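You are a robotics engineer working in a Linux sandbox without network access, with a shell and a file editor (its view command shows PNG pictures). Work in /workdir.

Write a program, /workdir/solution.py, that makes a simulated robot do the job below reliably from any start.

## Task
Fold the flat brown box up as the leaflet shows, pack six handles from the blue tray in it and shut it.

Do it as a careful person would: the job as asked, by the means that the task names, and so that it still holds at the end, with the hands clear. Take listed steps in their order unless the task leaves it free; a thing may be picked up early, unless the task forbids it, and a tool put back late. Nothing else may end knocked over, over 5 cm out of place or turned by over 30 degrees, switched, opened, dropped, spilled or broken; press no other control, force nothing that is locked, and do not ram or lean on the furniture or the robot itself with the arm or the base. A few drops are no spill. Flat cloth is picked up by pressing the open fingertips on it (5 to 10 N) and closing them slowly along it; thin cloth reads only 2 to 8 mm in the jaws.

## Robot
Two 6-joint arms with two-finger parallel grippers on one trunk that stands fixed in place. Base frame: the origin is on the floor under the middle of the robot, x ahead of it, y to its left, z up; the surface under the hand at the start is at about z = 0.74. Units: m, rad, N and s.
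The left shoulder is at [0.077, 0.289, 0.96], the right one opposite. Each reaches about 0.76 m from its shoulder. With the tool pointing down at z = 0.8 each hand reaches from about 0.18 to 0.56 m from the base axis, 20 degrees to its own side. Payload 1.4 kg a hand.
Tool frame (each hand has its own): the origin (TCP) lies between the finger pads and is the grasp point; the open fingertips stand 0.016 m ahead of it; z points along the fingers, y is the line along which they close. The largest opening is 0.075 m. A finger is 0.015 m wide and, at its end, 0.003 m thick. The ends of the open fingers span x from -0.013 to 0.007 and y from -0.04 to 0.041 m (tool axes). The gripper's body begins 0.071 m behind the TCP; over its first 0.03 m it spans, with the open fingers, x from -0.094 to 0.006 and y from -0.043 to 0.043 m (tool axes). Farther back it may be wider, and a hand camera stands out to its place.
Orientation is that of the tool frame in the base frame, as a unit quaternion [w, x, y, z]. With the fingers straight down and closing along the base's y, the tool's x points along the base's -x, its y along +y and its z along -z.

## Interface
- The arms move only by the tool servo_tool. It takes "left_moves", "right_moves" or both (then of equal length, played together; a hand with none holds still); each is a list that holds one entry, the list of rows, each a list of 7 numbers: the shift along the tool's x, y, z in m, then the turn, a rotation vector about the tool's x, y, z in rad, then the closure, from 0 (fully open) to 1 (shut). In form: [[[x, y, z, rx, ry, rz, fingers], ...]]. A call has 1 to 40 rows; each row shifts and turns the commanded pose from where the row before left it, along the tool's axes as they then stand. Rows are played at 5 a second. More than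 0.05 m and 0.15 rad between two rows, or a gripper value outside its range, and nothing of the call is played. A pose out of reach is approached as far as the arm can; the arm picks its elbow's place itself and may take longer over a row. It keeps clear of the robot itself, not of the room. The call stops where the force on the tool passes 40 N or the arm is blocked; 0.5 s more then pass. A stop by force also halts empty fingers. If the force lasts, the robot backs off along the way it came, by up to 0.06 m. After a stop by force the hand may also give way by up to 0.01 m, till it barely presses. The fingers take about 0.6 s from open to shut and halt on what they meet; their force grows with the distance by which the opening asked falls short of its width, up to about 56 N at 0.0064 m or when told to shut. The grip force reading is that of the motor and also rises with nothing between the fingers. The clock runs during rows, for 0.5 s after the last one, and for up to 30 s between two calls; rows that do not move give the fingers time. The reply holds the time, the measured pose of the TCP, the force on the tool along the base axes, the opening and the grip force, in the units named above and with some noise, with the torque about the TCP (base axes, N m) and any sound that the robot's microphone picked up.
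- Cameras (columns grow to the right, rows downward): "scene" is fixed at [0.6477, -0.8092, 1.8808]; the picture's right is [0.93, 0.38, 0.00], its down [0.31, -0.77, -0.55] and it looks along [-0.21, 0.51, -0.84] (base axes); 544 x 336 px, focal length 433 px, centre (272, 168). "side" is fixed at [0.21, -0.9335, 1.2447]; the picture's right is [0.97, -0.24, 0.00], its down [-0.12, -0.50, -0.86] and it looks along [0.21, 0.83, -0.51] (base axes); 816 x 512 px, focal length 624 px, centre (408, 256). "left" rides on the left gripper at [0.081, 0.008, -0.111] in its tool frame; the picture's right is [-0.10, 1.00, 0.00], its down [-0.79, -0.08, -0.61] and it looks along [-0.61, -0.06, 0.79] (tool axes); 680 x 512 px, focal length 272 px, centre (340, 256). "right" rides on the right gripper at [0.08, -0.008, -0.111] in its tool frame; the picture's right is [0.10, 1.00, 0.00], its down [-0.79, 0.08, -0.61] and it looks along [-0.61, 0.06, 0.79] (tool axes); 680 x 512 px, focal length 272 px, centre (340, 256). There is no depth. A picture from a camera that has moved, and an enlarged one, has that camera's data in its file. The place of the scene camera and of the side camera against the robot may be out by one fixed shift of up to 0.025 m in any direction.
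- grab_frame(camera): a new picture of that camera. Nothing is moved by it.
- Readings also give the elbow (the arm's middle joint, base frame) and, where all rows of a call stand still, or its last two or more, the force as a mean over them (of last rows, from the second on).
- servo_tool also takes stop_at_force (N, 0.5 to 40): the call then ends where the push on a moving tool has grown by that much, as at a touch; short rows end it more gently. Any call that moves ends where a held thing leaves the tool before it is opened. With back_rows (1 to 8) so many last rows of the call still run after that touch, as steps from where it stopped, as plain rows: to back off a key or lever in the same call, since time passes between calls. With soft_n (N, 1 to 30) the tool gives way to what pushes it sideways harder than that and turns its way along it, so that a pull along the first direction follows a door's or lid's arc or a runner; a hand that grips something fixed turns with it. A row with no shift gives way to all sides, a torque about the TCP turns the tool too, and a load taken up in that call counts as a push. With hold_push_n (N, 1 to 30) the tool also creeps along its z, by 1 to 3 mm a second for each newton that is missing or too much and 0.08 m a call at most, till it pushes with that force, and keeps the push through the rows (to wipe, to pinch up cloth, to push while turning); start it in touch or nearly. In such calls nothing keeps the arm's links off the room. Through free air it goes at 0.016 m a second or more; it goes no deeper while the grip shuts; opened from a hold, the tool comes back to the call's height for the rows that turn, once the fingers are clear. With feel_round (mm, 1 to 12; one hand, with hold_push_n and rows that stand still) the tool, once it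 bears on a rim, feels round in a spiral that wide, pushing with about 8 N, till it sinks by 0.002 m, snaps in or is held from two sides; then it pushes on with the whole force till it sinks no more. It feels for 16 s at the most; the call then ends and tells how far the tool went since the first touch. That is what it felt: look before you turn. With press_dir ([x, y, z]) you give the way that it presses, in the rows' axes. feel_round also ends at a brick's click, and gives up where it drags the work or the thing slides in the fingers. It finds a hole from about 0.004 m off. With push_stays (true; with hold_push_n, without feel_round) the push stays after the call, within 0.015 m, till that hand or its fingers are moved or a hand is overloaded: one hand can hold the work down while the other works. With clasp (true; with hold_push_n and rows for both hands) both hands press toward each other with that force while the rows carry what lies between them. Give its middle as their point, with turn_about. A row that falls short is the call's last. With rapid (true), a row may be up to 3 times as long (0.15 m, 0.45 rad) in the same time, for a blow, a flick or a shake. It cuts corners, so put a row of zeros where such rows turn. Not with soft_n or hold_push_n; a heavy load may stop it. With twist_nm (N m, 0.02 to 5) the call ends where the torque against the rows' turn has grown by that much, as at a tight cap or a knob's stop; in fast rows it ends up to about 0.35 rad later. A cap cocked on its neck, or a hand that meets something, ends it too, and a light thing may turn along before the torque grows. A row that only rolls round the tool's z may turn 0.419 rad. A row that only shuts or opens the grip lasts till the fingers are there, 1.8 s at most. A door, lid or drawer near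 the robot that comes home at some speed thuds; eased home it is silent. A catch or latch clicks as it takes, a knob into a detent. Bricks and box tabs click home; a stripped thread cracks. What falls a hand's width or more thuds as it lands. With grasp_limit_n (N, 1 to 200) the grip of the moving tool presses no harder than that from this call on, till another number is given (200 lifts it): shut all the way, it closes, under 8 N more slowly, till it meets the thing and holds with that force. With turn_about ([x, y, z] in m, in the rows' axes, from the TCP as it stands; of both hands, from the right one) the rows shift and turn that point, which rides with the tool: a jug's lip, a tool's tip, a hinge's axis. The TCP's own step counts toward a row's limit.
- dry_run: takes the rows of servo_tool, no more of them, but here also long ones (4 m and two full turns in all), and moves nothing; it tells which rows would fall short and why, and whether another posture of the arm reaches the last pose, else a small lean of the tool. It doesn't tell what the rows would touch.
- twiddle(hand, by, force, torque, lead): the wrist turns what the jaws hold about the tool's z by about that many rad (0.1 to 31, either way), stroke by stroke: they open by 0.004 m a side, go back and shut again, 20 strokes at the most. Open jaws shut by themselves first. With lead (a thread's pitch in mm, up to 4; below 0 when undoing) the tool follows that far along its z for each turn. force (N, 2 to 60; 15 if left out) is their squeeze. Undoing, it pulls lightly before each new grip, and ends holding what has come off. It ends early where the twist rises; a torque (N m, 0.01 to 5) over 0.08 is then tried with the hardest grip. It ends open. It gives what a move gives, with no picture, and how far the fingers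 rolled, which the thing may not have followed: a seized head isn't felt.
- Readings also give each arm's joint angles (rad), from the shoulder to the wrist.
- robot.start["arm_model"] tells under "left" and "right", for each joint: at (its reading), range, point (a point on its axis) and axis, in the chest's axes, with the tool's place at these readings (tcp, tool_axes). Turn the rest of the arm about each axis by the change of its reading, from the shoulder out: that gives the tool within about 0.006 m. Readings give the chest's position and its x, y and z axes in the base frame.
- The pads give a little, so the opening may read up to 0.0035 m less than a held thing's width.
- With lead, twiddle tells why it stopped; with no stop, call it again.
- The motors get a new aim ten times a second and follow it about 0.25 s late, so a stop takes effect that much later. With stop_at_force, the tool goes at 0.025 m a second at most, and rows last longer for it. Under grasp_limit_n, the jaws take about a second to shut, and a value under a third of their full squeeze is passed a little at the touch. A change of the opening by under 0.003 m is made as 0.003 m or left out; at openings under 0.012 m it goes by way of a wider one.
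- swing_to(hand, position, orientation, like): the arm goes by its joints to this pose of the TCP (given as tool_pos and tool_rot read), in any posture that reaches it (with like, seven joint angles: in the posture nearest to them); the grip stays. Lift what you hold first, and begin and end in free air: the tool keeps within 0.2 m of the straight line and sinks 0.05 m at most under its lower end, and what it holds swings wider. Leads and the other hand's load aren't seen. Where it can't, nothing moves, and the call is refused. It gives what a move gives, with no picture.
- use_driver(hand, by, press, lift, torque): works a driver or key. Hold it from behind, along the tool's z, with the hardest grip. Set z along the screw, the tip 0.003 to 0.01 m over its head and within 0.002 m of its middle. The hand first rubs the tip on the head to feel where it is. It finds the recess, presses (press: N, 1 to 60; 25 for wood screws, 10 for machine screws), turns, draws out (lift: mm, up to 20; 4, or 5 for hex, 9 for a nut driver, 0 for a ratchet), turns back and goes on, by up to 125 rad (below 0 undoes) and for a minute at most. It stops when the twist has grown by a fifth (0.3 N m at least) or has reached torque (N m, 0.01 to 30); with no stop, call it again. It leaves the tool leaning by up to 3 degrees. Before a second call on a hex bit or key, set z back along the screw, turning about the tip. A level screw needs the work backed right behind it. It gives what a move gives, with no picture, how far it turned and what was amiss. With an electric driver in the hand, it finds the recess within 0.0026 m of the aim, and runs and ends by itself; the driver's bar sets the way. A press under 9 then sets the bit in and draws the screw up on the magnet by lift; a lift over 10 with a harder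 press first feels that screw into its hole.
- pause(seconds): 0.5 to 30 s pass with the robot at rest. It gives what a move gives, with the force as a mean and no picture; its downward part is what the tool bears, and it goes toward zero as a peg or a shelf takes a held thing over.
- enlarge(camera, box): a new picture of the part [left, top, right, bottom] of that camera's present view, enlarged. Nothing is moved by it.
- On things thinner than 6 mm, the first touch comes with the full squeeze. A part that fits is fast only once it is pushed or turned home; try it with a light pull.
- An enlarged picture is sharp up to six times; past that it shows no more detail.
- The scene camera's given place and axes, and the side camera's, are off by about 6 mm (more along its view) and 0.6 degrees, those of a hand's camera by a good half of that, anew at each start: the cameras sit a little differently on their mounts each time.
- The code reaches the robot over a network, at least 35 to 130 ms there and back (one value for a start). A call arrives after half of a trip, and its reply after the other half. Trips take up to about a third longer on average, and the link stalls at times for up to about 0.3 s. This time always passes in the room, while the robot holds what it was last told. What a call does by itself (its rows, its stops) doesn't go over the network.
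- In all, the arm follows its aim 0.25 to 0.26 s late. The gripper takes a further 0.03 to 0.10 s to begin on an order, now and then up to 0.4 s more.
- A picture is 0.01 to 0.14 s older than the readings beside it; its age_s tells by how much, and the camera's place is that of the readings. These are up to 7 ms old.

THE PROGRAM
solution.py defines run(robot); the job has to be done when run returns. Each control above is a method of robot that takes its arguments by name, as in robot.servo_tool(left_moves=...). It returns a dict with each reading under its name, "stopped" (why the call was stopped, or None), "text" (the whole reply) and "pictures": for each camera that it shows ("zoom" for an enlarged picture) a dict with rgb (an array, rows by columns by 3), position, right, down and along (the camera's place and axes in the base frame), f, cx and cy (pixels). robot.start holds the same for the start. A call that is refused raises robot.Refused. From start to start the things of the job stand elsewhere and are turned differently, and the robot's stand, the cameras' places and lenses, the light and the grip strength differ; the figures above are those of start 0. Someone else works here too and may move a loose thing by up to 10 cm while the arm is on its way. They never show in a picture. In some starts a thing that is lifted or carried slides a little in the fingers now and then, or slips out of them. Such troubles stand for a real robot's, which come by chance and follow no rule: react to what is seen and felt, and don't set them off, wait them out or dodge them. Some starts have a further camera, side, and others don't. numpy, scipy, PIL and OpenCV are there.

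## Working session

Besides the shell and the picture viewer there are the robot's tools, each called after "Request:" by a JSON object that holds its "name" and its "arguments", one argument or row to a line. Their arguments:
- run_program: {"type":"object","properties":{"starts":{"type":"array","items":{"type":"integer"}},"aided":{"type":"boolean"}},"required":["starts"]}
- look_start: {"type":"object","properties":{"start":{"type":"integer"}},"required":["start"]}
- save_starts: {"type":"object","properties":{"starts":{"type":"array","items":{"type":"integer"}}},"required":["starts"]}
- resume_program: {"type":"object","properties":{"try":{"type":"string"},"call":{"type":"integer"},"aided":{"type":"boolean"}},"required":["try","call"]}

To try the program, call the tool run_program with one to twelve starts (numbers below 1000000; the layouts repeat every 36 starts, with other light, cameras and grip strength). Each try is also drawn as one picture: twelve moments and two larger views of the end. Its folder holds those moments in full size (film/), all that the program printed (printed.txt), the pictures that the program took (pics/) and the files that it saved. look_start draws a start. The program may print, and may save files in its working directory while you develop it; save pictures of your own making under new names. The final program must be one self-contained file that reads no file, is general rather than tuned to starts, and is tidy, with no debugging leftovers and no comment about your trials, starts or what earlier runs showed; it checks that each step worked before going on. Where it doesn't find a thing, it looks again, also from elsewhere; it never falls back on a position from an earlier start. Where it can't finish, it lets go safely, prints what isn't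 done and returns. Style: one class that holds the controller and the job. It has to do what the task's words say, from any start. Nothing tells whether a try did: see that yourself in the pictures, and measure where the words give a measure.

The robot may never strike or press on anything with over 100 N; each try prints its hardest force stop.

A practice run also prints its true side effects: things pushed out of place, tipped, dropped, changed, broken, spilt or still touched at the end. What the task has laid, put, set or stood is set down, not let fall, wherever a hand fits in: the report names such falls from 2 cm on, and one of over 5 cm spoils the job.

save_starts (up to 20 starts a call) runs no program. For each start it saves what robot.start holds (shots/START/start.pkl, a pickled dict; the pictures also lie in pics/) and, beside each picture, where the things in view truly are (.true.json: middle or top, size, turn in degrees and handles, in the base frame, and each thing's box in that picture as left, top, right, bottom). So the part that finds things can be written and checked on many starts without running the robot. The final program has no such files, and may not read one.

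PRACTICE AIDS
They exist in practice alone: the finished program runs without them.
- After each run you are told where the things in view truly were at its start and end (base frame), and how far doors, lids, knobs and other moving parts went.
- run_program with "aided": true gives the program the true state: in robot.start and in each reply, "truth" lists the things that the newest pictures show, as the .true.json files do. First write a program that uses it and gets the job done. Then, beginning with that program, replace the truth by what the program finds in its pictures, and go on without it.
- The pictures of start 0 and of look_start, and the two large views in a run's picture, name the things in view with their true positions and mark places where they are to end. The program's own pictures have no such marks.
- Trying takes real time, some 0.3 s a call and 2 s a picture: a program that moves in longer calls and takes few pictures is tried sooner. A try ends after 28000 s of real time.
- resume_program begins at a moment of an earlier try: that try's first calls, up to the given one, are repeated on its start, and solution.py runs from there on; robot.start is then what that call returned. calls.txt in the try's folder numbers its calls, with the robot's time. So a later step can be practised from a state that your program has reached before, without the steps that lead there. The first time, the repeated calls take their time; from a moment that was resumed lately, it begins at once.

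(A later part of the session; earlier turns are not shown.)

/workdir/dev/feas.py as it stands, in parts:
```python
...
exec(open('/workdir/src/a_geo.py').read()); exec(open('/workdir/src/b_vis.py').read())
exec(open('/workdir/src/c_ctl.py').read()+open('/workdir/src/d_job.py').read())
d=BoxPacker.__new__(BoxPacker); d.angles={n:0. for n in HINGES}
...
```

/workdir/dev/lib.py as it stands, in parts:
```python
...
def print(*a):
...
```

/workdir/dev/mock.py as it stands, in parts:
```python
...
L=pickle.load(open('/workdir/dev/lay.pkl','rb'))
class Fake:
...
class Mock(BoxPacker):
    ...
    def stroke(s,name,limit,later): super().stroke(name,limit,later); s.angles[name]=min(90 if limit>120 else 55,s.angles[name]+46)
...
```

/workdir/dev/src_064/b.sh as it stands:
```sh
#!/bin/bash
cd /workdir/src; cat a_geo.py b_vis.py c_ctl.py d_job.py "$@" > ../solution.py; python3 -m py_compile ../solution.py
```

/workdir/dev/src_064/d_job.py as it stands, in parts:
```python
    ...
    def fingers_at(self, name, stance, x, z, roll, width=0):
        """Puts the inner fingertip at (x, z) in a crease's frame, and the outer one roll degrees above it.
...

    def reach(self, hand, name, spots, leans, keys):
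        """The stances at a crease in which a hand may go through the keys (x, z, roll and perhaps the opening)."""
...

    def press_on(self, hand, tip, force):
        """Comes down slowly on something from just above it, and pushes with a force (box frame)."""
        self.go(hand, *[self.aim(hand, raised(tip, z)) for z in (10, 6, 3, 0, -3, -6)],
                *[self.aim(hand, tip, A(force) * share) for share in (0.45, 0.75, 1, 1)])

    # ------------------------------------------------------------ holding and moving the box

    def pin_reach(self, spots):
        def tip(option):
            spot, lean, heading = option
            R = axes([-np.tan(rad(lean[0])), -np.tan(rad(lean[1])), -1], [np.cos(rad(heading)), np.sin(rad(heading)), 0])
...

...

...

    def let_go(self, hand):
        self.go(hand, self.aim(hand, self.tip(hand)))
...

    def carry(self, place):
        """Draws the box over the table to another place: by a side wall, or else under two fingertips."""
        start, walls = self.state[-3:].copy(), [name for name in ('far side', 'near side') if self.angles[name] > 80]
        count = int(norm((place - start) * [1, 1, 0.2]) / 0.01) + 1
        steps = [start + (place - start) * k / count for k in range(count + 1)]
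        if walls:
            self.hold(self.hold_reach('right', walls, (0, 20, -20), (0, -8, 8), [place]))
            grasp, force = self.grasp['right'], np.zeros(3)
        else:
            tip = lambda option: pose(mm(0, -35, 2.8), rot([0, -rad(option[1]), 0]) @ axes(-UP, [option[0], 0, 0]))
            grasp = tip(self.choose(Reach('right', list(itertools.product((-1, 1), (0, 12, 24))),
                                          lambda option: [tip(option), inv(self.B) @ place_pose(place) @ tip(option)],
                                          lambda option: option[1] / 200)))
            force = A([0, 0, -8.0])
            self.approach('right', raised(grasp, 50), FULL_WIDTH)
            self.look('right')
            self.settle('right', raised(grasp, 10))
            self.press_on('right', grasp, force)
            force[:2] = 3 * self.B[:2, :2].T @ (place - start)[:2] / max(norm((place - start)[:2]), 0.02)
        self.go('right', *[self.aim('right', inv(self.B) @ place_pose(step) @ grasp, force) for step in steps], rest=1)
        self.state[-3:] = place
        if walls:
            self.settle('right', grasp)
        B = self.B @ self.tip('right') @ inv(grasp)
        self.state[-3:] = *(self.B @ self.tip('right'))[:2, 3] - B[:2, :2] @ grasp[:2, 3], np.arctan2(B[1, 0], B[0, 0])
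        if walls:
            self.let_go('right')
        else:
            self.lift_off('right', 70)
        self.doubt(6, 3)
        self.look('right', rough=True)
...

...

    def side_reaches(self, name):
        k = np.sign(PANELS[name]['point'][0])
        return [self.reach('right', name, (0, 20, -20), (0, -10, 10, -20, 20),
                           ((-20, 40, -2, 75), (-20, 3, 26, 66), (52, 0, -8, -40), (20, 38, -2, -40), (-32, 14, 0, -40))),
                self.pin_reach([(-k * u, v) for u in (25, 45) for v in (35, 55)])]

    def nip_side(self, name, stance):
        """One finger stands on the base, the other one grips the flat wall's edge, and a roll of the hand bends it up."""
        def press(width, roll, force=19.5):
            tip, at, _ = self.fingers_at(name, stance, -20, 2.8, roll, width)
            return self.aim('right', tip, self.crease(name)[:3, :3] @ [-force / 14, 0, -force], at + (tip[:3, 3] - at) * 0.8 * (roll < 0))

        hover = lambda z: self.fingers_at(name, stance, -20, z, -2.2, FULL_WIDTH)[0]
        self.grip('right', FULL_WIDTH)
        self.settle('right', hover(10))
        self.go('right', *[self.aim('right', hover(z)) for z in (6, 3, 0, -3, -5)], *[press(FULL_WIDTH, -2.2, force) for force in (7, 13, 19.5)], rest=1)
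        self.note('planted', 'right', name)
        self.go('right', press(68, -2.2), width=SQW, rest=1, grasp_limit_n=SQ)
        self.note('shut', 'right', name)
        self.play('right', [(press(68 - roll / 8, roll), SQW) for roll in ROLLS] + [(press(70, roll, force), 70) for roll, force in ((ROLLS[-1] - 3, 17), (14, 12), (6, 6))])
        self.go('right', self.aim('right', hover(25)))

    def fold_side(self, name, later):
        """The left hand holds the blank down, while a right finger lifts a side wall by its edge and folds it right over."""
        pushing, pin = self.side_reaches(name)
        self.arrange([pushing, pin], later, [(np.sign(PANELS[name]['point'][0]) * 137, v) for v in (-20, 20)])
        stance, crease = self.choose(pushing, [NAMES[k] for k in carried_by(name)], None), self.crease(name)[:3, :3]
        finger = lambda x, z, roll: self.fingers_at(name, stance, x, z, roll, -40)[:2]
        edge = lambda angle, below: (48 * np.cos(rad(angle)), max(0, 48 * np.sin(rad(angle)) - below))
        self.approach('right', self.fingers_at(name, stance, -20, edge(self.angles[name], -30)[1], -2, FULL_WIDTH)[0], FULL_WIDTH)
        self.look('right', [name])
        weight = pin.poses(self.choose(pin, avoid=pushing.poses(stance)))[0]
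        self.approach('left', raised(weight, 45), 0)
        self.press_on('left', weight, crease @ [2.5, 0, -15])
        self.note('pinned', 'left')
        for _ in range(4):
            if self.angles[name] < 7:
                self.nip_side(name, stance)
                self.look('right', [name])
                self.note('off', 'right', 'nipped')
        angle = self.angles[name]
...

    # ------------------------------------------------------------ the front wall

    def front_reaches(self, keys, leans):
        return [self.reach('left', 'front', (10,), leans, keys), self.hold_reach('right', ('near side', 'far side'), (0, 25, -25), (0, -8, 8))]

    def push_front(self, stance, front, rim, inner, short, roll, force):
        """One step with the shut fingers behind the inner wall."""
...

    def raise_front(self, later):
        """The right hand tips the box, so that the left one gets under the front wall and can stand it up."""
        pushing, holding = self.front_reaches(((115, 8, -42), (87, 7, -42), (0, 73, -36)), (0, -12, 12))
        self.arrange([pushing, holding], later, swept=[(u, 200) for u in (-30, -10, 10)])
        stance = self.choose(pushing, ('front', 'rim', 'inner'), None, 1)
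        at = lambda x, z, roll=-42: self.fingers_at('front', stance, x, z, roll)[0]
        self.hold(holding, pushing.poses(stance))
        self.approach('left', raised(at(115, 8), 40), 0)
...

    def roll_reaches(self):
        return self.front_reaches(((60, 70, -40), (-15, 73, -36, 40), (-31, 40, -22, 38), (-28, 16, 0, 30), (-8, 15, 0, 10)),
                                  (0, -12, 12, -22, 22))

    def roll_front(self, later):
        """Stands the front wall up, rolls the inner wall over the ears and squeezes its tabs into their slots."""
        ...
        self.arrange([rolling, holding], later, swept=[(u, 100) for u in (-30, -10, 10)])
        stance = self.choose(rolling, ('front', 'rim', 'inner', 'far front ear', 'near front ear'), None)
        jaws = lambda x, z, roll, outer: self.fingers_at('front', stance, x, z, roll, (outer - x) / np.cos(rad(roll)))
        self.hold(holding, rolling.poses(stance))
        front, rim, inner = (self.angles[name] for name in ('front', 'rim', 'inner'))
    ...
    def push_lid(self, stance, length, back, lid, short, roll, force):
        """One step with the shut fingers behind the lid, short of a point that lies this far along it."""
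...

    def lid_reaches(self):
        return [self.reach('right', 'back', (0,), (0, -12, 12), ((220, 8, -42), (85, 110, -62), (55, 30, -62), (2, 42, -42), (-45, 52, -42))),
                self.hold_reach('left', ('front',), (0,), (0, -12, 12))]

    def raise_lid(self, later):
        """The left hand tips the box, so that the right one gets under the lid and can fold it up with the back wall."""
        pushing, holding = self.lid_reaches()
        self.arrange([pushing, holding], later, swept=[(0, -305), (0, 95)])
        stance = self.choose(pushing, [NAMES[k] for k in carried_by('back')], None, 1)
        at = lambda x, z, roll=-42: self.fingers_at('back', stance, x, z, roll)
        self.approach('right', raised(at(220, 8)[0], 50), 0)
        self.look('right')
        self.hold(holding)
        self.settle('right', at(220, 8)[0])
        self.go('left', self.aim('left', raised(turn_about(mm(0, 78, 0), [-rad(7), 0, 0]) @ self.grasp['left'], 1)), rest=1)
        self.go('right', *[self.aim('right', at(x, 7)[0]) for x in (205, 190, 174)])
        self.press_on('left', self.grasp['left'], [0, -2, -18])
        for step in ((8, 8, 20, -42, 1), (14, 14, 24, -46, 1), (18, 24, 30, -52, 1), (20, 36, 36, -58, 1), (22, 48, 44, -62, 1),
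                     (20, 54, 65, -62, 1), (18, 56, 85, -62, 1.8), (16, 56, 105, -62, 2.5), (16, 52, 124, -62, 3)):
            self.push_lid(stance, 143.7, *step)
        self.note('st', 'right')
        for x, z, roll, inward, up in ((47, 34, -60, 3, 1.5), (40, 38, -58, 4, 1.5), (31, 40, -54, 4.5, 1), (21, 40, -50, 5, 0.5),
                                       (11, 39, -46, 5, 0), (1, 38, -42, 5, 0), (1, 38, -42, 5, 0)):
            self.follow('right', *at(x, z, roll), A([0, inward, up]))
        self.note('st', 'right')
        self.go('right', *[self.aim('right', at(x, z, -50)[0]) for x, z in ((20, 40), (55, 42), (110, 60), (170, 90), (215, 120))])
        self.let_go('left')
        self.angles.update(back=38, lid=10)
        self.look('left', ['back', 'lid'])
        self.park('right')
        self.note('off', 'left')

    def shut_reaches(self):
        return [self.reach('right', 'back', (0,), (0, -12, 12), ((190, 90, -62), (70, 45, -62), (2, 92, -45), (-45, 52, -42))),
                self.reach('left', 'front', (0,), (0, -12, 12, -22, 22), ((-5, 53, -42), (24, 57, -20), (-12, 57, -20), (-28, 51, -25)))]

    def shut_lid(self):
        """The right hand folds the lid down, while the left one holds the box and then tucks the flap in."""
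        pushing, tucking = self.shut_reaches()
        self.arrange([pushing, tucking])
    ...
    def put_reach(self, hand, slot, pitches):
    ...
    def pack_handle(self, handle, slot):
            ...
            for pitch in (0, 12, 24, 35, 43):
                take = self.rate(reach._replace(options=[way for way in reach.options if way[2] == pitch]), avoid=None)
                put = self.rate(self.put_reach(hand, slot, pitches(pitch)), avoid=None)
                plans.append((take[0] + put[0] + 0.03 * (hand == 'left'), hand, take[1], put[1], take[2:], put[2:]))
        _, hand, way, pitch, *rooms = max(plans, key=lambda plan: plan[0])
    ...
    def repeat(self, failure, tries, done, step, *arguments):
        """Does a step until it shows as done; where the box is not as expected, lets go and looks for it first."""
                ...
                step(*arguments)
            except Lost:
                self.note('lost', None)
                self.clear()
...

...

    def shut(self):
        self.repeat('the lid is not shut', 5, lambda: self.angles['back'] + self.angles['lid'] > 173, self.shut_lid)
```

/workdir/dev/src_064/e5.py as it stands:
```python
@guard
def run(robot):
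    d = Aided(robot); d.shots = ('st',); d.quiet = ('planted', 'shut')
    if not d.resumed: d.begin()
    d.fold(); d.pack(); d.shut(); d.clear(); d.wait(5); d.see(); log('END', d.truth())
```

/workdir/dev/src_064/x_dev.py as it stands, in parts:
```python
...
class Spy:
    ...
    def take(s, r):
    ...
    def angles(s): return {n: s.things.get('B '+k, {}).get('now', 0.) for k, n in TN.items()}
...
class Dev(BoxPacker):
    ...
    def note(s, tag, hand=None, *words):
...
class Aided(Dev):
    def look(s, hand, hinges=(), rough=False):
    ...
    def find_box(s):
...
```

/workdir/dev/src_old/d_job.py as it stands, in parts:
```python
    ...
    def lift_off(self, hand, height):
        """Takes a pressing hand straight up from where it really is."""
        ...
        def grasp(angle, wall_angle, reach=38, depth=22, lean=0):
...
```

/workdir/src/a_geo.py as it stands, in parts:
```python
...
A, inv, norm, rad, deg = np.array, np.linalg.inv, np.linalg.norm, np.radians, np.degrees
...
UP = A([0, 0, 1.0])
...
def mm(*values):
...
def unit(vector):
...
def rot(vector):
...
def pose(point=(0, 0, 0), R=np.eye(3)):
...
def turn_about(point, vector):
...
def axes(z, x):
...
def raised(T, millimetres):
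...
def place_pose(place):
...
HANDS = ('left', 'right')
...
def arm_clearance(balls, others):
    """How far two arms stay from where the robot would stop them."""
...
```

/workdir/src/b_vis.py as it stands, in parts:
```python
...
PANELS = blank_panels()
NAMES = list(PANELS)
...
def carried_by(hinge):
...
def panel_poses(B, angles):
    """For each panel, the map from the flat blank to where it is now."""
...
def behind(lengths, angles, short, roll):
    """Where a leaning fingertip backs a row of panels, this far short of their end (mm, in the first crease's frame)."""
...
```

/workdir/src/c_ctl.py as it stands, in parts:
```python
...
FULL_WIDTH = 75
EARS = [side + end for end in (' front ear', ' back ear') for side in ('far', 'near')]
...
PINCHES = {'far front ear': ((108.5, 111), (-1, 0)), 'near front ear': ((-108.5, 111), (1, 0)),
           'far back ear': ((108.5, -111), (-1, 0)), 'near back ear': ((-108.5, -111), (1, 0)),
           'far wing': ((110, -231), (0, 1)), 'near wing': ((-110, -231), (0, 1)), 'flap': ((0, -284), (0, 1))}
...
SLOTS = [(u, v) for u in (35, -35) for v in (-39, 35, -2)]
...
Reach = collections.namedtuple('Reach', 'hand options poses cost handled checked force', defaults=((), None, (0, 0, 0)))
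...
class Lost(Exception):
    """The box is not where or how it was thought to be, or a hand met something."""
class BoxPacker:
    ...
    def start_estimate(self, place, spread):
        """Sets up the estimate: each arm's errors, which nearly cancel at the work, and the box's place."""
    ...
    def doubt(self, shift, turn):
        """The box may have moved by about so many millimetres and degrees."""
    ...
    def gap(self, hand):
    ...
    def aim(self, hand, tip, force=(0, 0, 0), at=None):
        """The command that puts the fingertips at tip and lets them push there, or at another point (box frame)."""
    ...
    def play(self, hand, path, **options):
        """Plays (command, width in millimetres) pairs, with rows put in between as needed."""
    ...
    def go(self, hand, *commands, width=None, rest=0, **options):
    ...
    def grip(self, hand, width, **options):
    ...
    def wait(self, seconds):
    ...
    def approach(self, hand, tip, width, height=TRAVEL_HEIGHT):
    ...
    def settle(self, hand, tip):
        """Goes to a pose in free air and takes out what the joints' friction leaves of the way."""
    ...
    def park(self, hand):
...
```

```bash
cd /workdir; python3 - <<'EOF'
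p='src/d_job.py'; s=open(p).read()
def cut(a, b, new):
    global s
    i=s.index(a); j=s.index(b, i); s=s[:i]+new+s[j:]
cut('    def reach(self', '    def press_on', '''    def reach(self, hand, name, spots, leans, keys, **more):
        """The stances at a crease in which a hand may go through the keys (x, z, roll and perhaps the opening)."""
        return Reach(hand, list(itertools.product(spots, (1, -1), leans)),
                     lambda stance: [self.fingers_at(name, stance, *key)[0] for key in keys],
                     lambda stance: abs(stance[2]) / 150 + abs(stance[0] - spots[0]) / 1000,
                     **dict(dict(handled=[NAMES[k] for k in carried_by(name)]), **more))

''')
cut('    def press_on', '    # -----', '''    def press_on(self, hand, tip, force):
        """Comes down slowly on something from just above it, and pushes with a force (box frame)."""
        force, height = A(force, float), (self.tip(hand)[2, 3] - tip[2, 3]) * 1000
        first = force * min(1, 9 / norm(force))
        self.go(hand, *[self.aim(hand, raised(tip, z)) for z in (10, 6, 3, 0, -3, -6) if z < height],
                *[self.aim(hand, tip, first * share) for share in (0.6, 1, 1)])
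        if norm(force) > 9:
            self.go(hand, self.aim(hand, tip, (first + force) / 2), self.aim(hand, tip, force), rest=1)

''')
cut('    def pin_reach', '    def let_go', '''    def pin_reach(self, spots, force):
        def tip(option):
            spot, lean, heading = option
            R = axes([-np.tan(rad(lean[0])), -np.tan(rad(lean[1])), -1], [np.cos(rad(heading)), np.sin(rad(heading)), 0])
            return pose(mm(*spot, 2.8 + 6 * abs(R[2, 0]) + 2.6 * abs(R[2, 1])), R)

        return Reach('left', list(itertools.product(spots, ((0, 20), (0, 33), (-18, 30), (-10, 40)), (90, 135, 180, 225))),
                     lambda option: [tip(option), raised(tip(option), 45)], lambda option: norm(option[1]) / 300, force=force)

    def pin(self, reach, option):
        """Holds the box down with the left hand's shut fingertips."""
        tip = reach.poses(option)[0]
        self.approach('left', raised(tip, 45), 0)
        self.settle('left', raised(tip, 14))
        self.press_on('left', tip, reach.force)
        self.note('pinned', 'left')

    def unpin(self):
        self.lift_off('left', 60)
        self.park('left')
        self.doubt(3, 1.5)

    def standing_sides(self):
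        return [name for name in ('far side', 'near side') if self.angles[name] > 70]

    def hold_reach(self, hand, walls, spots, leans, places=(), force=(0, 0, 0)):
        def tip(option):
            angle, middle = self.angles[option[0]], -3.4 if option[0] == 'front' else 0
            return self.fingers_at(option[0], option[1:], middle + 21 * np.cos(rad(angle)), 21, angle - 90)[0]

        return Reach(hand, list(itertools.product(walls, spots, (1, -1), leans)),
                     lambda option: [tip(option), raised(tip(option), 45)]
                     + [inv(self.B) @ place_pose(place) @ tip(option) for place in places],
                     lambda option: abs(option[3]) / 200 + abs(option[1] - spots[0]) / 500,
                     [*walls, *(['rim', 'inner', *EARS[:2]] if 'front' in walls else [])], 2, force)

    def hold(self, reach, option):
        """Takes a wall between the fingers."""
        hand = reach.hand
        self.approach(hand, raised(reach.poses(option)[0], 55), 36)
        self.look(hand, [option[0]])
        self.settle(hand, reach.poses(option)[0])
        self.grip(hand, 0, grasp_limit_n=50)
        self.note('hold', hand)
        if not 1 < self.gap(hand) < 12:
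            raise Lost('no wall between the fingers')
        self.angles[option[0]] = 90
        self.grasp[hand] = reach.poses(option)[0]
        self.go(hand, self.aim(hand, self.grasp[hand]), rest=1)

''')
cut('    def carry', '    # -----', '''    def carry(self, place):
        """Draws the box over the table to another place: by a side wall, or else under a fingertip."""
        start, walls = self.state[-3:].copy(), self.standing_sides()
        count = int(norm((place - start) * [1, 1, 0.2]) / 0.01) + 1
        along = lambda tip: [inv(self.B) @ place_pose(start + (place - start) * k / count) @ tip for k in range(count + 1)]
        if walls:
            reach = self.hold_reach('right', walls, (0, 20, -20), (0, -8, 8), [place])
            self.hold(reach, self.choose(reach))
            self.go('right', *[self.aim('right', tip) for tip in along(self.grasp['right'])], rest=1)
            self.state[-3:] = place
            self.settle('right', self.grasp['right'])
            self.let_go('right')
        else:
            at = lambda pitch: pose(mm(0, -20, 2.8 + pitch / 10), rot([0, -rad(pitch), 0]) @ axes(-UP, [-1, 0, 0]))
            tips = along(at(self.choose(Reach('right', (0, 12, 24, 36), lambda pitch: along(at(pitch)), lambda pitch: pitch / 200))))
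            force = 8 * (0.4 * unit(tips[-1][:3, 3] - tips[0][:3, 3]) - UP)
            self.approach('right', raised(tips[0], 50), 0)
            self.look('right')
            self.settle('right', raised(tips[0], 14))
            self.press_on('right', tips[0], [0, 0, -8])
            self.go('right', *[self.aim('right', tip, force) for tip in tips])
            for _ in range(2):
                self.follow('right', tips[-1], tips[-1][:3, 3], 0, force, 2)
            self.lift_off('right', 70)
            self.state[-3:] = place
        self.doubt(6, 3)
        self.look('right', rough=True)
        self.note('off', 'right', 'carried', np.round(self.state[-3:] * [1000, 1000, 57.3]))

''')
cut('    def side_reaches', '    # ------------------------------------------------------------ the front wall', '''    def side_reaches(self, name):
        """Nipping a side wall up, pushing it over, and holding the blank down meanwhile."""
        k = np.sign(PANELS[name]['point'][0])
        return [self.reach('right', name, (0, 25, -25), (0, -10, 10), ((-20, 40, -2, 75), (-20, 3, 26, 66))),
                self.reach('right', name, (0, 20, -20, 40 * k), (0, -10, 10, -20, 20),
                           ((52, 0, -8, -40), (20, 38, -2, -40), (-32, 14, 0, -40)), force=(-6 * k, 0, -6)),
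                self.pin_reach(list(itertools.product((0, -30), (55, 85, 115))), (2.5 * k, 0, -18))]

    def nip_side(self, name, reach):
        """One finger stands on the base, the other one grips the flat wall's edge, and a roll of the hand bends it up."""
        def press(width, roll, force=19.5):
            tip, at, _ = self.fingers_at(name, stance, -20, 2.8, roll, width)
            return self.aim('right', tip, self.crease(name)[:3, :3] @ [-force / 14, 0, -force], at + (tip[:3, 3] - at) * 0.8 * (roll < 0))

        stance, hover = self.choose(reach), lambda z: self.fingers_at(name, stance, -20, z, -2.2, FULL_WIDTH)[0]
        self.approach('right', hover(40), FULL_WIDTH)
        self.look('right', [name])
        self.settle('right', hover(12))
        self.go('right', *[self.aim('right', hover(z)) for z in (9, 6, 3, 0, -3, -5)], *[press(FULL_WIDTH, -2.2, force) for force in (7, 13, 19.5)], rest=1)
        self.note('planted', 'right', name)
        self.go('right', press(68, -2.2), width=60, rest=1, grasp_limit_n=17)
        self.note('shut', 'right', name)
        self.play('right', [(press(68 - roll / 8, roll), 60) for roll in (5, 12, 19, 25, 29)]
                  + [(press(70, roll, force), 70) for roll, force in ((26, 17), (14, 12), (6, 6))])
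        self.go('right', self.aim('right', hover(20)), self.aim('right', hover(40)), width=FULL_WIDTH, rest=1)
        self.doubt(3, 1.5)
        self.look('right', [name])
        self.note('off', 'right', 'nipped')

    def fold_side(self, name, later):
        """The left hand holds the blank down, while a right finger lifts a side wall by its edge and folds it right over."""
        nipping, pushing, pinning = self.side_reaches(name)
        self.arrange([nipping, pushing, pinning], later)
        if self.angles[name] < 7:
            return self.nip_side(name, nipping)
        crease = self.crease(name)[:3, :3]
        stance, spot = self.choose_both(pushing, pinning, lambda stance, spot: (spot[0][1] - stance[0] * crease[1, 1]) / 400)
        finger = lambda x, z, roll: self.fingers_at(name, stance, x, z, roll, -40)[:2]
        push = lambda x, z, inward, up: self.aim('right', finger(x, z, -8)[0], crease @ [-inward, 0, up], finger(x, z, -8)[1])
        edge = lambda angle, below: (48 * np.cos(rad(angle)), max(0, 48 * np.sin(rad(angle)) - below))
        self.approach('right', finger(edge(self.angles[name], 0)[0] + 6, edge(self.angles[name], -25)[1], -8)[0], 40)
        self.pin(pinning, spot)
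        self.look('right', [name])
        angle = self.angles[name]
        x, z = edge(angle, 12)
        self.settle('right', finger(x + 5, z + 9, -8)[0])
        self.go('right', *[push(x + 5, z + rise, 0, 0) for rise in (5, 2, -1)], push(x + 4, z, 0, -3 * (z == 0)))
        if angle < 45:
            self.go('right', *[push(x, z, inward, -2.5 * (z == 0)) for inward in (2, 4, 5.5, 5.5)],
                    *[push(*edge(a, 48 * np.sin(rad(angle)) - z), 5.5, 1) for a in np.linspace(angle, 55, 6)[1:]])
            self.note('st', 'right', 'lifted')
            self.angles[name] = 65
            self.doubt(3, 1.5)
            self.look('right', [name])
            if self.angles[name] < 35:
                raise Lost('the wall has not come up')
        for a, below, inward in ((62, 8, 4), (76, 11, 4.5), (90, 12, 5)):
            if a > self.angles[name]:
                self.follow('right', *finger(*edge(a, below), -2), 40, crease @ [-inward, 0, 0])
        for a, force in ((105, 4.8), (120, 5.5), (133, 7), (143, 9), (144, 9.5)):
            self.follow('right', *finger(*behind((37,), (a,), 0, -100), 0), 40, crease @ A([-np.sin(rad(a)), 0, np.cos(rad(a))]) * force, 3)
        self.note('st', 'right', 'over')
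        self.wait(4)
        self.go('right', *[self.aim('right', finger(*behind((39,), (a,), 0, -100), 0)[0], [0, 0, -force])
                           for a, force in ((140, 4), (130, 2), (115, 0), (95, 0), (72, 0))])
        self.lift_off('right', 55)
        self.unpin()
        self.angles[name] = 82
        self.look('right', [name])
        self.note('off', 'right', name)

    # ------------------------------------------------------------ the ears, the wings and the flap

    def pinch(self, name, side, lean, angle, **angles):
        """The tip pose that pinches a tab which is folded to this angle."""
        point, way = PINCHES[name]
        M = panel_poses(np.eye(4), dict(self.angles, **angles, **{name: angle}))[name]
        return M @ pose(mm(*point, 1.4), axes([*way, 0], side * np.cross([*way, 0], UP)) @ rot([0, rad(lean), 0]))

    def twist_reach(self, name, starts, ends, **angles):
        """The ways to pinch a tab at one of the start angles and turn it to one of the end angles."""
        def poses(option):
            tips = [self.pinch(name, *option[:2], angle, **angles) for angle in np.linspace(*option[2:], 5)]
            return [tips[0] @ pose(mm(0, 0, -45))] + tips

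        return Reach('right', list(itertools.product((1, -1), (0, -12, 12, -24, 24), starts, ends)), poses,
                     lambda option: abs(option[1]) / 150 + (option[2] - starts[0]) / 120 + (ends[0] - option[3]) / 60,
                     NAMES if name in EARS else [NAMES[k] for k in carried_by('lid')], force=(0, 0, -12 * (name in EARS)))

    def twist(self, name, twisting, pinning, rest):
        """The left hand holds the box down, while the right one pinches a tab and turns it past where it is to rest."""
        (side, lean, start, end), spot = self.choose_both(twisting, pinning)
        hinges = PANELS[name]['chain']
        at = lambda angle, **angles: self.pinch(name, side, lean, angle, **angles)
        self.approach('right', at(start) @ pose(mm(0, 0, -55)), 36)
        self.pin(pinning, spot)
        self.look('right', hinges)
        self.settle('right', at(start) @ pose(mm(0, 0, -30)))
        self.settle('right', at(start))
        self.grip('right', 0, grasp_limit_n=40)
        self.note('pinch', 'right', name)
        if self.gap('right') > 1:
            upright = {hinges[0]: 88} if name in EARS else {}
            turn = lambda a, b, step: [self.aim('right', at(angle, **upright), twisting.force) for angle in np.r_[a:b:step, b]]
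            self.go('right', *turn(start, end, 7.5))
            self.wait(5)
            self.note('over', 'right', name)
            self.angles[name] = min(rest, 0.64 * (end - 13))
            self.go('right', *turn(end, max(self.angles[name], start), -8), self.aim('right', at(max(self.angles[name], start))), rest=1)
        self.grip('right', 25)
        self.go('right', *[self.aim('right', self.tip('right') @ pose(mm(0, 0, -back))) for back in (6, 30, 55)], rest=1)
        self.unpin()
        self.look('right', hinges)
        self.note('off', 'right', name)

    def ear_reaches(self, name):
        return [self.twist_reach(name, [self.angles[name]], [157], **{PANELS[name]['parent']: 88}),
                self.pin_reach(((0, 160), (-55, 160), (55, 160)), (0, 0, -12))]

    def fold_ear(self, name, later):
        self.arrange(self.ear_reaches(name), later, [PANELS[name]['point'][:2] * [800, 1000]])
        self.twist(name, *self.ear_reaches(name), 90)

    def wing_reaches(self, name):
        """A wing turns farther than the wrist, so it may take two goes."""
        return [self.twist_reach(name, [0], [85], back=38, lid=10), self.twist_reach(name, [68], [157], back=38, lid=10),
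                self.pin_reach(((0, 15), (-30, 15), (30, 15)), (0, 0, -14))]

    def fold_wing(self, name, later):
        first, second, pinning = self.wing_reaches(name)
        self.arrange([first, second, pinning] if self.angles[name] < 35 else [second, pinning], later)
        starts = self.angles[name] + A([0, 10, 20, 30])
        self.twist(name, self.twist_reach(name, starts, [157, *range(145, int(starts[-1]) + 40, -10)]), pinning, 90)

    def flap_reaches(self):
        return [self.twist_reach('flap', [self.angles['flap']], [100], back=38, lid=10), self.wing_reaches('far wing')[2]]

    def fold_flap(self, later):
        self.arrange(self.flap_reaches(), later)
        self.twist('flap', self.twist_reach('flap', [self.angles['flap']], [100]), self.flap_reaches()[1], 55)

''')
cut('    def front_reaches', '    def push_front', '''    def front_reaches(self, keys, leans, **more):
        return [self.reach('left', 'front', (10,), leans, keys, **more),
                self.hold_reach('right', ('near side', 'far side'), (0, 25, -25), (0, -8, 8), force=(0, 0, -19))]

''')
s=s.replace("(0, 73, -36)), (0, -12, 12))","(0, 73, -36)), (0, -12, 12), checked=1)")
s=s.replace("        stance = self.choose(pushing, ('front', 'rim', 'inner'), None, 1)\n","        stance, wall = self.choose_both(pushing, holding)\n")
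s=s.replace("self.hold(holding, pushing.poses(stance))","self.hold(holding, wall)")
s=s.replace("                                  (0, -12, 12, -22, 22))\n\n    def roll_front","                                  (0, -12, 12, -22, 22), handled=['front', 'rim', 'inner', *EARS[:2]], force=(0, -4, -6))\n\n    def roll_front")
s=s.replace("        stance = self.choose(rolling, ('front', 'rim', 'inner', 'far front ear', 'near front ear'), None)\n","        stance, wall = self.choose_both(rolling, holding)\n")
s=s.replace("self.hold(holding, rolling.poses(stance))","self.hold(holding, wall)")
cut('    def lid_reaches', '    def shut_lid', '''    def lid_reaches(self):
        return [self.reach('right', 'back', (0,), (0, -12, 12), ((258, 8, -42), (115, 130, -62), (55, 30, -62), (2, 42, -42)), checked=1, force=(0, 5, 0)),
                self.hold_reach('left', ('front',), (0,), (0, -12, 12), force=(0, -2, -18))]

    def raise_lid(self, later):
        """The left hand tips the box, so that the right one gets under the lid and can fold it up with the back wall."""
        pushing, holding = self.lid_reaches()
        self.arrange([pushing, holding], later, swept=[(0, -343), (0, 95)])
        stance, wall = self.choose_both(pushing, holding)
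        at = lambda x, z, roll=-42: self.fingers_at('back', stance, x, z, roll)
        self.approach('right', raised(at(258, 8)[0], 50), 0)
        self.look('right')
        self.hold(holding, wall)
        self.settle('right', at(258, 8)[0])
        self.go('left', self.aim('left', raised(turn_about(mm(0, 78, 0), [-rad(7), 0, 0]) @ self.grasp['left'], 1)), rest=1)
        self.go('right', *[self.aim('right', at(x, 7)[0]) for x in (243, 228, 212)])
        self.press_on('left', self.grasp['left'], [0, -2, -18])
        self.note('st', 'right')
        for step in ((7, 7, 20, -42, 1), (12, 12, 32, -46, 1), (16, 20, 48, -52, 1), (19, 30, 62, -58, 1), (21, 40, 74, -62, 1), (22, 48, 84, -62, 1),
                     (20, 54, 103, -62, 1), (18, 56, 123, -62, 1.8), (16, 56, 143, -62, 2.5), (16, 52, 162, -62, 3)):
            self.push_lid(stance, 181.7, *step)
        self.note('st', 'right')
        for x, z, roll, inward, up in ((47, 34, -60, 3, 1.5), (40, 38, -58, 4, 1.5), (31, 40, -54, 4.5, 1), (21, 40, -50, 5, 0.5),
                                       (11, 39, -46, 5, 0), (1, 38, -42, 5, 0), (1, 38, -42, 5, 0)):
            self.follow('right', *at(x, z, roll), A([0, inward, up]))
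        self.note('st', 'right')
        self.go('right', *[self.aim('right', at(x, z, -50)[0]) for x, z in ((20, 40), (55, 42), (110, 60), (170, 90), (215, 120))])
        self.let_go('left')
        self.angles.update(back=38, lid=10)
        self.look('left', ['back', 'lid'])
        self.park('right')
        self.note('off', 'left')

    def shut_reaches(self):
        return [self.reach('right', 'back', (0,), (0, -12, 12), ((190, 90, -62), (70, 45, -62), (2, 92, -45), (-45, 52, -42)), checked=1, force=(0, 2, -5)),
                self.reach('left', 'front', (0,), (0, -12, 12, -22, 22), ((-5, 53, -42), (24, 57, -20), (-12, 57, -20), (-28, 51, -25)),
                           handled=NAMES, force=(0, -2, -8))]

''')
s=s.replace("""        stance = self.choose(pushing, [NAMES[k] for k in carried_by('back')], None, 1)
        side = self.choose(tucking, NAMES, pushing.poses(stance))
""","        stance, side = self.choose_both(pushing, tucking)\n")
s=s.replace("""                take = self.rate(reach._replace(options=[way for way in reach.options if way[2] == pitch]), avoid=None)
                put = self.rate(self.put_reach(hand, slot, pitches(pitch)), avoid=None)
                plans.append((take[0] + put[0] + 0.03 * (hand == 'left'), hand, take[1], put[1], take[2:], put[2:]))""",
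"""                take = self.rate(reach._replace(options=[way for way in reach.options if way[2] == pitch]), 0)[0]
                put = self.rate(self.put_reach(hand, slot, pitches(pitch)), 0)[0]
                plans.append((take.worth + put.worth + 0.03 * (hand == 'left'), hand, take.option, put.option, take[3:], put[3:]))""")
cut("            except Lost:\n", "    def shut(self)", '''            except Lost as trouble:
                self.note('lost', None, trouble)
                self.clear()
                self.find_box()
            self.note('save')

    def clear(self):
        """Lets go of the box and takes both hands away."""
        for leave in (lambda hand: self.tip(hand)[2, 3] < 0.06 and self.let_go(hand), self.park):
            for hand in HANDS[::-1]:
                try:
                    leave(hand)
                except Lost:
                    self.note('lost', None, 'while clearing')

    def fold(self):
        up = lambda name, angle: lambda: self.angles[name] > angle
        ears = lambda names: [self.ear_reaches(name)[0] for name in names]
        wings = lambda *names: [reach for name in names for reach in self.wing_reaches(name)]
        packing = self.shut_reaches() + [self.put_reach('left', slot, (0, 12, 24, 35)) for slot in SLOTS[::3]]
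        self.repeat('the near wall does not stay up', 8, up('near side', 78), self.fold_side, 'near side', self.side_reaches('far side'))
        self.repeat('the far wall does not stay up', 8, up('far side', 78), self.fold_side, 'far side', ears(EARS))
        for k, name in enumerate(EARS):
            self.repeat('the %s does not stay in' % name, 5, up(name, 86), self.fold_ear, name, ears(EARS[k + 1:]))
        self.repeat('the front wall is not raised', 4, up('front', 30), self.raise_front, self.roll_reaches())
        self.repeat('the front wall is not locked', 5, up('front', 80), self.roll_front, self.lid_reaches())
        self.repeat('the back wall is not raised', 4, up('back', 25), self.raise_lid, wings('far wing', 'near wing'))
        self.repeat('the far wing does not stay in', 6, up('far wing', 86), self.fold_wing, 'far wing', wings('near wing') + self.flap_reaches() + packing)
        self.repeat('the near wing does not stay in', 6, up('near wing', 86), self.fold_wing, 'near wing', self.flap_reaches() + packing)
        self.repeat('the flap is not creased', 4, up('flap', 42), self.fold_flap, packing)

''')
open(p,'w').write(s)

p='dev/mock.py'; s=open(p).read()
import re
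s=re.sub(r"    def stroke.*\n","    def nip_side(s,name,reach): super().nip_side(name,reach); s.angles[name]=14\n",s)
open(p,'w').write(s)
EOF
bash src/b.sh x_dev.py e5.py; timeout 550 python3 dev/mock.py "[0,3,14]" v 2>&1 | sed 's/np.float64//g; s/np.int64//g' | cut -c1-150
```

```text
0 [ 385. -231.    0.]
   fold_side near side right (0, 1, 0) room 0.57 free 55
   fold_side near side right (-20, -1, 0) room 0.25 free 2
   fold_side near side left ((0, 85), (0, 33), 180) room 0.46 free 2
   fold_side far side right (0, 1, 0) room 0.42 free 55
   fold_side far side right (20, 1, 0) room 0.36 free 18
   fold_side far side left ((-30, 55), (-18, 30), 90) room 0.66 free 14
   fold_ear far front ear right (1, 12, 0.0, 157) room 0.24 free 17
   fold_ear far front ear left ((-55, 160), (0, 20), 225) room 0.53 free 17
   OUT fold_ear far front ear off -0.27
   fold_ear near front ear right (1, -12, 0.0, 157) room 0.50 free 17
   fold_ear near front ear left ((0, 160), (0, 33), 180) room 0.81 free 17
   fold_ear far back ear right (-1, 0, 0.0, 157) room 0.49 free 51
   fold_ear far back ear left ((0, 160), (0, 20), 90) room 0.55 free 51
   fold_ear near back ear right (-1, 0, 0.0, 157) room 0.60 free 39
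   fold_ear near back ear left ((0, 160), (0, 20), 90) room 0.55 free 39
   raise_front  left (10, 1, 0) room 0.52 free 21
   raise_front  right ('near side', 0, 1, 0) room 0.53 free 21
   roll_front  arrange [ 385. -231.    0.] -0.18 -> [ 370. -200.  -15.] 0.30
   roll_front  right ('far side', 0, -1, 0) room 0.35 free 24
   roll_front  left (10, 1, -22) room 0.30 free 27
   roll_front  right ('far side', -25, 1, 8) room 0.26 free 8
   raise_lid  arrange [ 370. -200.  -15.] -0.28 -> [ 360. -150.  -15.] 0.30
   raise_lid  right ('far side', 0, -1, 0) room 0.61 free 21
   raise_lid  right (0, -1, 0) room 0.25 free -20
   raise_lid  left ('front', 0, 1, -12) room 0.30 free 42
   fold_wing far wing right (-1, 0, (0.0), 105) room 0.08 free 107
   fold_wing far wing left ((-30, 15), (0, 20), 90) room 0.40 free 22
   fold_wing far wing right (1, 0, (58.88), 157) room 0.32 free 106
   fold_wing far wing left ((-30, 15), (0, 20), 90) room 0.40 free 22
   fold_wing near wing right (-1, 0, (0.0), 145) room 0.20 free 12
   fold_wing near wing left ((-30, 15), (0, 20), 90) room 0.40 free 22
   fold_wing near wing right (1, 12, (84.48), 157) room 0.27 free 55
   fold_wing near wing left ((-30, 15), (0, 20), 90) room 0.40 free 22
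   fold_flap  right (-1, -12, 0.0, 100) room 0.25 free 13
   fold_flap  left ((-30, 15), (-10, 40), 90) room 1.09 free -0
   pack arrange [ 360. -150.  -15.] -0.11 -> [ 360. -130.  -20.] 0.31
   pack right ('far side', 0, -1, 0) room 0.59 free 21
   right [ 0.368  0.07   0.757 -0.297] (35, -39) (0, 12) 12 [0.367 0.065 0.911 0.02 ]
   left [ 0.399  0.135  0.757 -0.471] (35, 35) (0, 24) 24 [0.898 0.07  0.343 0.017]
   right [ 0.445  0.034  0.757 -0.489] (35, -2) (0, 0) 0 [0.204 0.057 0.643 0.008]
   left [ 0.476  0.099  0.757 -0.349] (-35, -39) (0, 12) 12 [0.563 0.065 0.079 0.02 ]
   left [ 0.522 -0.002  0.757 -0.367] (-35, 35) (0, 24) 24 [0.278 0.069 0.783 0.017]
   left [ 0.553  0.063  0.757 -0.541] (-35, -2) (0, 24) 24 [0.326 0.07  0.597 0.011]
   shut_lid  right (0, -1, -12) room 0.08 free 19
   shut_lid  left (0, 1, 0) room 0.28 free 80
   calls 405 rows 2653 15 s
3 [ 418. -295.    0.]
   fold_side near side right (0, 1, 0) room 0.50 free 55
   fold_side near side right (0, -1, -10) room 0.47 free 10
   fold_side near side left ((0, 55), (-10, 40), 225) room 0.27 free 10
   fold_side far side right (0, 1, 0) room 0.46 free 55
   fold_side far side right ((40.0), 1, 0) room 0.18 free 19
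   fold_side far side left ((-30, 85), (-18, 30), 90) room 0.30 free 15
   fold_ear far front ear right (1, 0, 0.0, 157) room 0.33 free 26
   fold_ear far front ear left ((-55, 160), (0, 33), 225) room 0.53 free 19
   fold_ear near front ear right (1, -12, 0.0, 157) room 0.75 free 17
   fold_ear near front ear left ((0, 160), (0, 33), 180) room 0.31 free 17
   fold_ear far back ear right (-1, 0, 0.0, 157) room 0.35 free 67
   fold_ear far back ear left ((-55, 160), (0, 20), 90) room 0.29 free 39
   fold_ear near back ear right (-1, 0, 0.0, 157) room 0.82 free 32
   fold_ear near back ear left ((-55, 160), (0, 20), 90) room 0.29 free 32
   raise_front  left (10, 1, -12) room 0.28 free 11
   raise_front  right ('near side', 0, 1, 0) room 0.57 free 11
   roll_front  arrange [ 418. -295.    0.] -0.50 -> [ 370. -200.  -15.] 0.30
   roll_front  right ('far side', 0, -1, 0) room 0.26 free 24
   roll_front  left (10, 1, -22) room 0.30 free 27
   roll_front  right ('far side', -25, 1, 8) room 0.26 free 8
   raise_lid  arrange [ 370. -200.  -15.] -0.28 -> [ 360. -160.   -5.] 0.24
   raise_lid  right ('far side', 0, -1, 0) room 0.61 free 21
   raise_lid  right (0, -1, 12) room 0.24 free 20
   raise_lid  left ('front', 0, 1, -12) room 0.30 free 42
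   fold_wing far wing arrange [ 360. -160.   -5.] -0.06 -> [ 370. -160.  -20.] 0.35
   fold_wing far wing right ('far side', 0, -1, 0) room 0.59 free 21
   fold_wing far wing right (-1, 0, (0.0), 105) room 0.15 free 109
   fold_wing far wing left ((-30, 15), (0, 20), 90) room 0.27 free 22
   fold_wing far wing right (1, 0, (58.88), 157) room 0.27 free 106
   fold_wing far wing left ((-30, 15), (0, 20), 90) room 0.27 free 22
   fold_wing near wing right (-1, 0, (0.0), 145) room 0.14 free 8
   fold_wing near wing left ((-30, 15), (0, 20), 90) room 0.27 free 22
   fold_wing near wing right (1, 12, (84.48), 157) room 0.35 free 54
   fold_wing near wing left ((-30, 15), (0, 20), 90) room 0.27 free 22
   fold_flap  right (-1, -12, 0.0, 100) room 0.19 free 12
   fold_flap  left ((-30, 15), (-10, 40), 90) room 0.93 free -0
   pack arrange [ 370. -160.  -20.] -0.16 -> [ 370. -160.  -20.] 0.06
   right [ 0.383  0.153  0.757 -1.466] (35, -39) (0, 35) 35 [0.409 0.052 0.631 0.006]
   right [ 0.401  0.07   0.757 -1.274] (35, 35) (12, 0) 0 [0.253 0.057 0.586 0.007]
   right [ 0.419 -0.013  0.757 -1.396] (35, -2) (0, 0) 0 [0.339 0.057 0.643 0.008]
   left [ 0.453  0.169  0.757 -1.292] (-35, -39) (0, 24) 24 [0.923 0.07  0.151 0.008]
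   left [ 0.471  0.086  0.757 -1.414] (-35, 35) (0, 24) 24 [0.765 0.07  0.544 0.017]
   left [ 0.489  0.003  0.757 -1.222] (-35, -2) (0, 24) 24 [0.43  0.07  0.354 0.021]
   shut_lid  right (0, -1, 0) room 0.15 free 6
   shut_lid  left (0, 1, -12) room 0.47 free 81
   calls 404 rows 2695 15 s
14 [ 506. -101.   -3.]
   fold_side near side right (25, 1, -10) room 0.20 free 62
   fold_side near side right (-20, 1, 0) room 0.33 free 4
   fold_side near side left ((-30, 115), (0, 33), 180) room 0.33 free 4
   fold_side far side arrange [ 506. -101.   -3.] -0.58 -> [ 410. -250.    0.] 0.28
   fold_side far side right ('near side', 0, 1, 0) room 0.59 free 24
   fold_side far side right (0, 1, 0) room 0.47 free 55
   fold_side far side right (20, 1, 0) room 0.24 free 18
   fold_side far side left ((-30, 55), (-18, 30), 90) room 0.44 free 12
   fold_ear far front ear right (1, 0, 0.0, 157) room 0.23 free 28
   fold_ear far front ear left ((-55, 160), (0, 33), 225) room 0.59 free 19
   fold_ear near front ear arrange [ 410. -250.    0.] 0.58 -> [ 440. -250.  -15.] 0.43
   fold_ear near front ear right ('far side', 0, 1, 0) room 0.27 free 24
   fold_ear near front ear right (1, -24, 0.0, 157) room 0.17 free 27
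   fold_ear near front ear left ((0, 160), (-18, 30), 180) room 0.26 free 27
   fold_ear far back ear right (-1, 0, 0.0, 157) room 0.46 free 67
   fold_ear far back ear left ((-55, 160), (0, 33), 90) room 0.39 free 49
   fold_ear near back ear arrange [ 440. -250.  -15.] 0.51 -> [ 470. -250.  -10.] 0.60
   fold_ear near back ear right ('far side', 0, 1, 0) room 0.26 free 24
   fold_ear near back ear right (-1, 0, 0.0, 157) room 0.60 free 55
   fold_ear near back ear left ((-55, 160), (0, 33), 90) room 0.35 free 49
   raise_front  arrange [ 470. -250.  -10.] -0.23 -> [ 430. -180.   15.] 0.78
   raise_front  right ('far side', 0, 1, 0) room 0.30 free 24
   raise_front  left (10, 1, 0) room 0.86 free 34
   raise_front  right ('near side', 0, -1, 0) room 0.57 free 24
   roll_front  left (10, -1, -12) room 0.17 free 4
   roll_front  right ('far side', 0, 1, 0) room 0.39 free 16
   raise_lid  tight left -4
   raise_lid  arrange [ 430. -180.   15.] -0.73 -> [440. -80. -10.] 0.27
   raise_lid  right ('near side', 0, 1, 0) room 0.70 free 21
   raise_lid  right (0, -1, 0) room 0.43 free 31
   raise_lid  left ('front', 0, 1, -12) room 0.27 free 42
   fold_wing far wing right (-1, 0, (0.0), 115) room 0.10 free 109
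   fold_wing far wing left ((-30, 15), (0, 20), 90) room 0.40 free 22
   fold_wing far wing right (1, 0, (65.28), 157) room 0.17 free 106
   fold_wing far wing left ((-30, 15), (0, 20), 90) room 0.40 free 22
   fold_wing near wing right (-1, 0, (0.0), 115) room 0.24 free 82
   fold_wing near wing left ((-30, 15), (0, 20), 90) room 0.40 free 22
   fold_wing near wing right (1, 12, (65.28), 157) room 0.31 free 95
   fold_wing near wing left ((-30, 15), (0, 20), 90) room 0.40 free 22
   fold_flap  right (-1, -24, 0.0, 100) room 0.32 free 6
   fold_flap  left ((0, 15), (0, 33), 135) room 0.23 free 3
   pack arrange [440. -80. -10.] -0.02 -> [440. -70. -15.] 0.32
   pack right ('near side', 0, 1, 0) room 0.64 free 21
   left [ 0.495  0.205  0.757 -0.297] (35, -39) (0, 35) 35 [0.995 0.052 0.317 0.006]
   left [ 0.508  0.276  0.757 -0.122] (35, 35) (0, 24) 24 [1.092 0.07  0.282 0.017]
   left [ 0.578  0.189  0.757 -0.105] (35, -2) (0, 35) 35 [0.848 0.052 0.485 0.006]
   left [ 0.592  0.26   0.757 -0.244] (-35, -39) (0, 24) 24 [0.426 0.07  0.425 0.018]
   left [ 0.662  0.173  0.757 -0.227] (-35, 35) (0, 35) 35 [0.181 0.052 1.099 0.01 ]
   left [ 0.675  0.244  0.757 -0.052] (-35, -2) (0, 43) 31 [0.431 0.032 0.809 0.014]
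   shut_lid  right (0, -1, 0) room 0.40 free 46
   shut_lid  left (0, 1, -12) room 0.52 free 81
   calls 432 rows 2768 18 s
```

```bash
cd /workdir; cat > /tmp/p.py <<'EOF'
import sys; sys.argv=['x','[]']
exec(open('/workdir/dev/mock.py').read())
i=0; r=Fake(i); d=Mock(r); d.l=L[i]; d.start_estimate(L[i]['place'],[.002,.002,.01])
n,a,b=d.side_reaches('near side')
A1,B1=d.rate(a,1),d.rate(b,1)
print([(c.option,round(c.worth,2)) for c in A1[:14]])
print([(c.option,round(c.worth,2)) for c in B1[:24]])
for one in A1[:8]:
    print(one.option,[int(arm_clearance(one.balls,two.balls)*1000) for two in B1[:24]])
one,two=A1[0],B1[0]
D=norm(one.balls[:,None,:,None,:3]-two.balls[None,:,None,:,:3],axis=-1)-one.balls[:,None,:,None,3]-two.balls[None,:,None,:,3]
print(np.unravel_index(D.argmin(),D.shape),np.round(D.min((2,3))*1000))
EOF
python3 /tmp/p.py | sed 's/np.float64//g; s/np.int64//g'
```

```text
[((0, 1, 0), 0.25), ((0, -1, 0), 0.25), ((20, 1, 0), 0.23), ((20, -1, 0), 0.23), ((-20, 1, 0), 0.23), ((-20, -1, 0), (0.23)), (((-40.0), 1, 0), (0.21)), ((0, 1, -10), 0.18), ((0, 1, 10), 0.18), ((0, -1, -10), 0.18), ((20, 1, -10), 0.16), ((20, 1, 10), 0.16), ((20, -1, -10), 0.16), ((20, -1, 10), 0.16)]
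[(((0, 85), (0, 20), 225), (0.18)), (((0, 115), (0, 20), 90), (0.18)), (((0, 115), (0, 20), 180), (0.18)), (((0, 115), (0, 20), 225), (0.18)), (((-30, 55), (0, 20), 225), (0.18)), (((-30, 85), (0, 20), 90), (0.18)), (((-30, 85), (0, 20), 180), (0.18)), (((-30, 85), (0, 20), 225), (0.18)), (((-30, 115), (0, 20), 90), (0.18)), (((-30, 115), (0, 20), 135), (0.18)), (((-30, 115), (0, 20), 180), (0.18)), (((-30, 115), (0, 20), 225), (0.18)), (((0, 55), (0, 20), 225), (0.14)), (((0, 55), (0, 33), 90), (0.14)), (((0, 55), (0, 33), 180), (0.14)), (((0, 55), (0, 33), 225), (0.14)), (((0, 85), (0, 33), 90), (0.14)), (((0, 85), (0, 33), 135), (0.14)), (((0, 85), (0, 33), 180), (0.14)), (((0, 85), (0, 33), 225), (0.14)), (((0, 115), (0, 33), 90), (0.14)), (((0, 115), (0, 33), 135), (0.14)), (((0, 115), (0, 33), 180), (0.14)), (((0, 115), (0, 33), 225), (0.14))]
(0, 1, 0) [-29, -55, 5, -10, -45, -77, -39, -48, -55, -41, -9, -23, -35, -72, -31, -27, -48, -31, -2, -9, -23, -10, 22, 16]
(0, -1, 0) [-16, -20, 24, 2, -21, -44, -11, -12, -26, -7, 13, 4, -9, -32, -3, -18, -17, 6, 16, 5, -6, 26, 41, 34]
(20, 1, 0) [-15, -33, 24, 7, -51, -60, -18, -29, -33, -18, 12, 0, -30, -50, -12, -15, -30, -16, 13, 9, -2, 9, 41, 37]
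(20, -1, 0) [-6, -12, 41, 21, -9, -32, 4, -4, -22, 1, 32, 22, -12, -17, 8, -3, -13, 18, 32, 24, 6, 43, 59, 54]
(-20, 1, 0) [-32, -76, -12, -27, -66, -70, -57, -41, -74, -62, -30, -42, -42, -87, -30, -31, -63, -36, -22, -22, -43, -26, 5, -2]
(-20, -1, 0) [-16, -27, 10, -13, -18, -40, -22, -14, -35, -18, -3, -10, -16, -45, -5, -11, -24, -6, 1, -12, -19, 12, 24, 14]
((-40.0), 1, 0) [-35, -80, -30, -33, -78, -89, -66, -57, -79, -79, -48, -45, -50, -80, -42, -36, -83, -55, -29, -30, -54, -33, -12, -18]
(0, 1, -10) [-13, -20, 28, 15, -45, -49, -4, -15, -23, -12, 26, 14, -24, -37, -8, -10, -20, -1, 15, 15, -3, 25, 41, 40]
((1), (0), (14), (20)) [[  9. -11.  15.   8.]
 [-29. -17.  10. -18.]
 [-13. -11.  -4. -26.]
 [ -5. -18.  -6.  -0.]
 [-19. -23. -14. -21.]
 [-10. -13.  -9.  -4.]]
```

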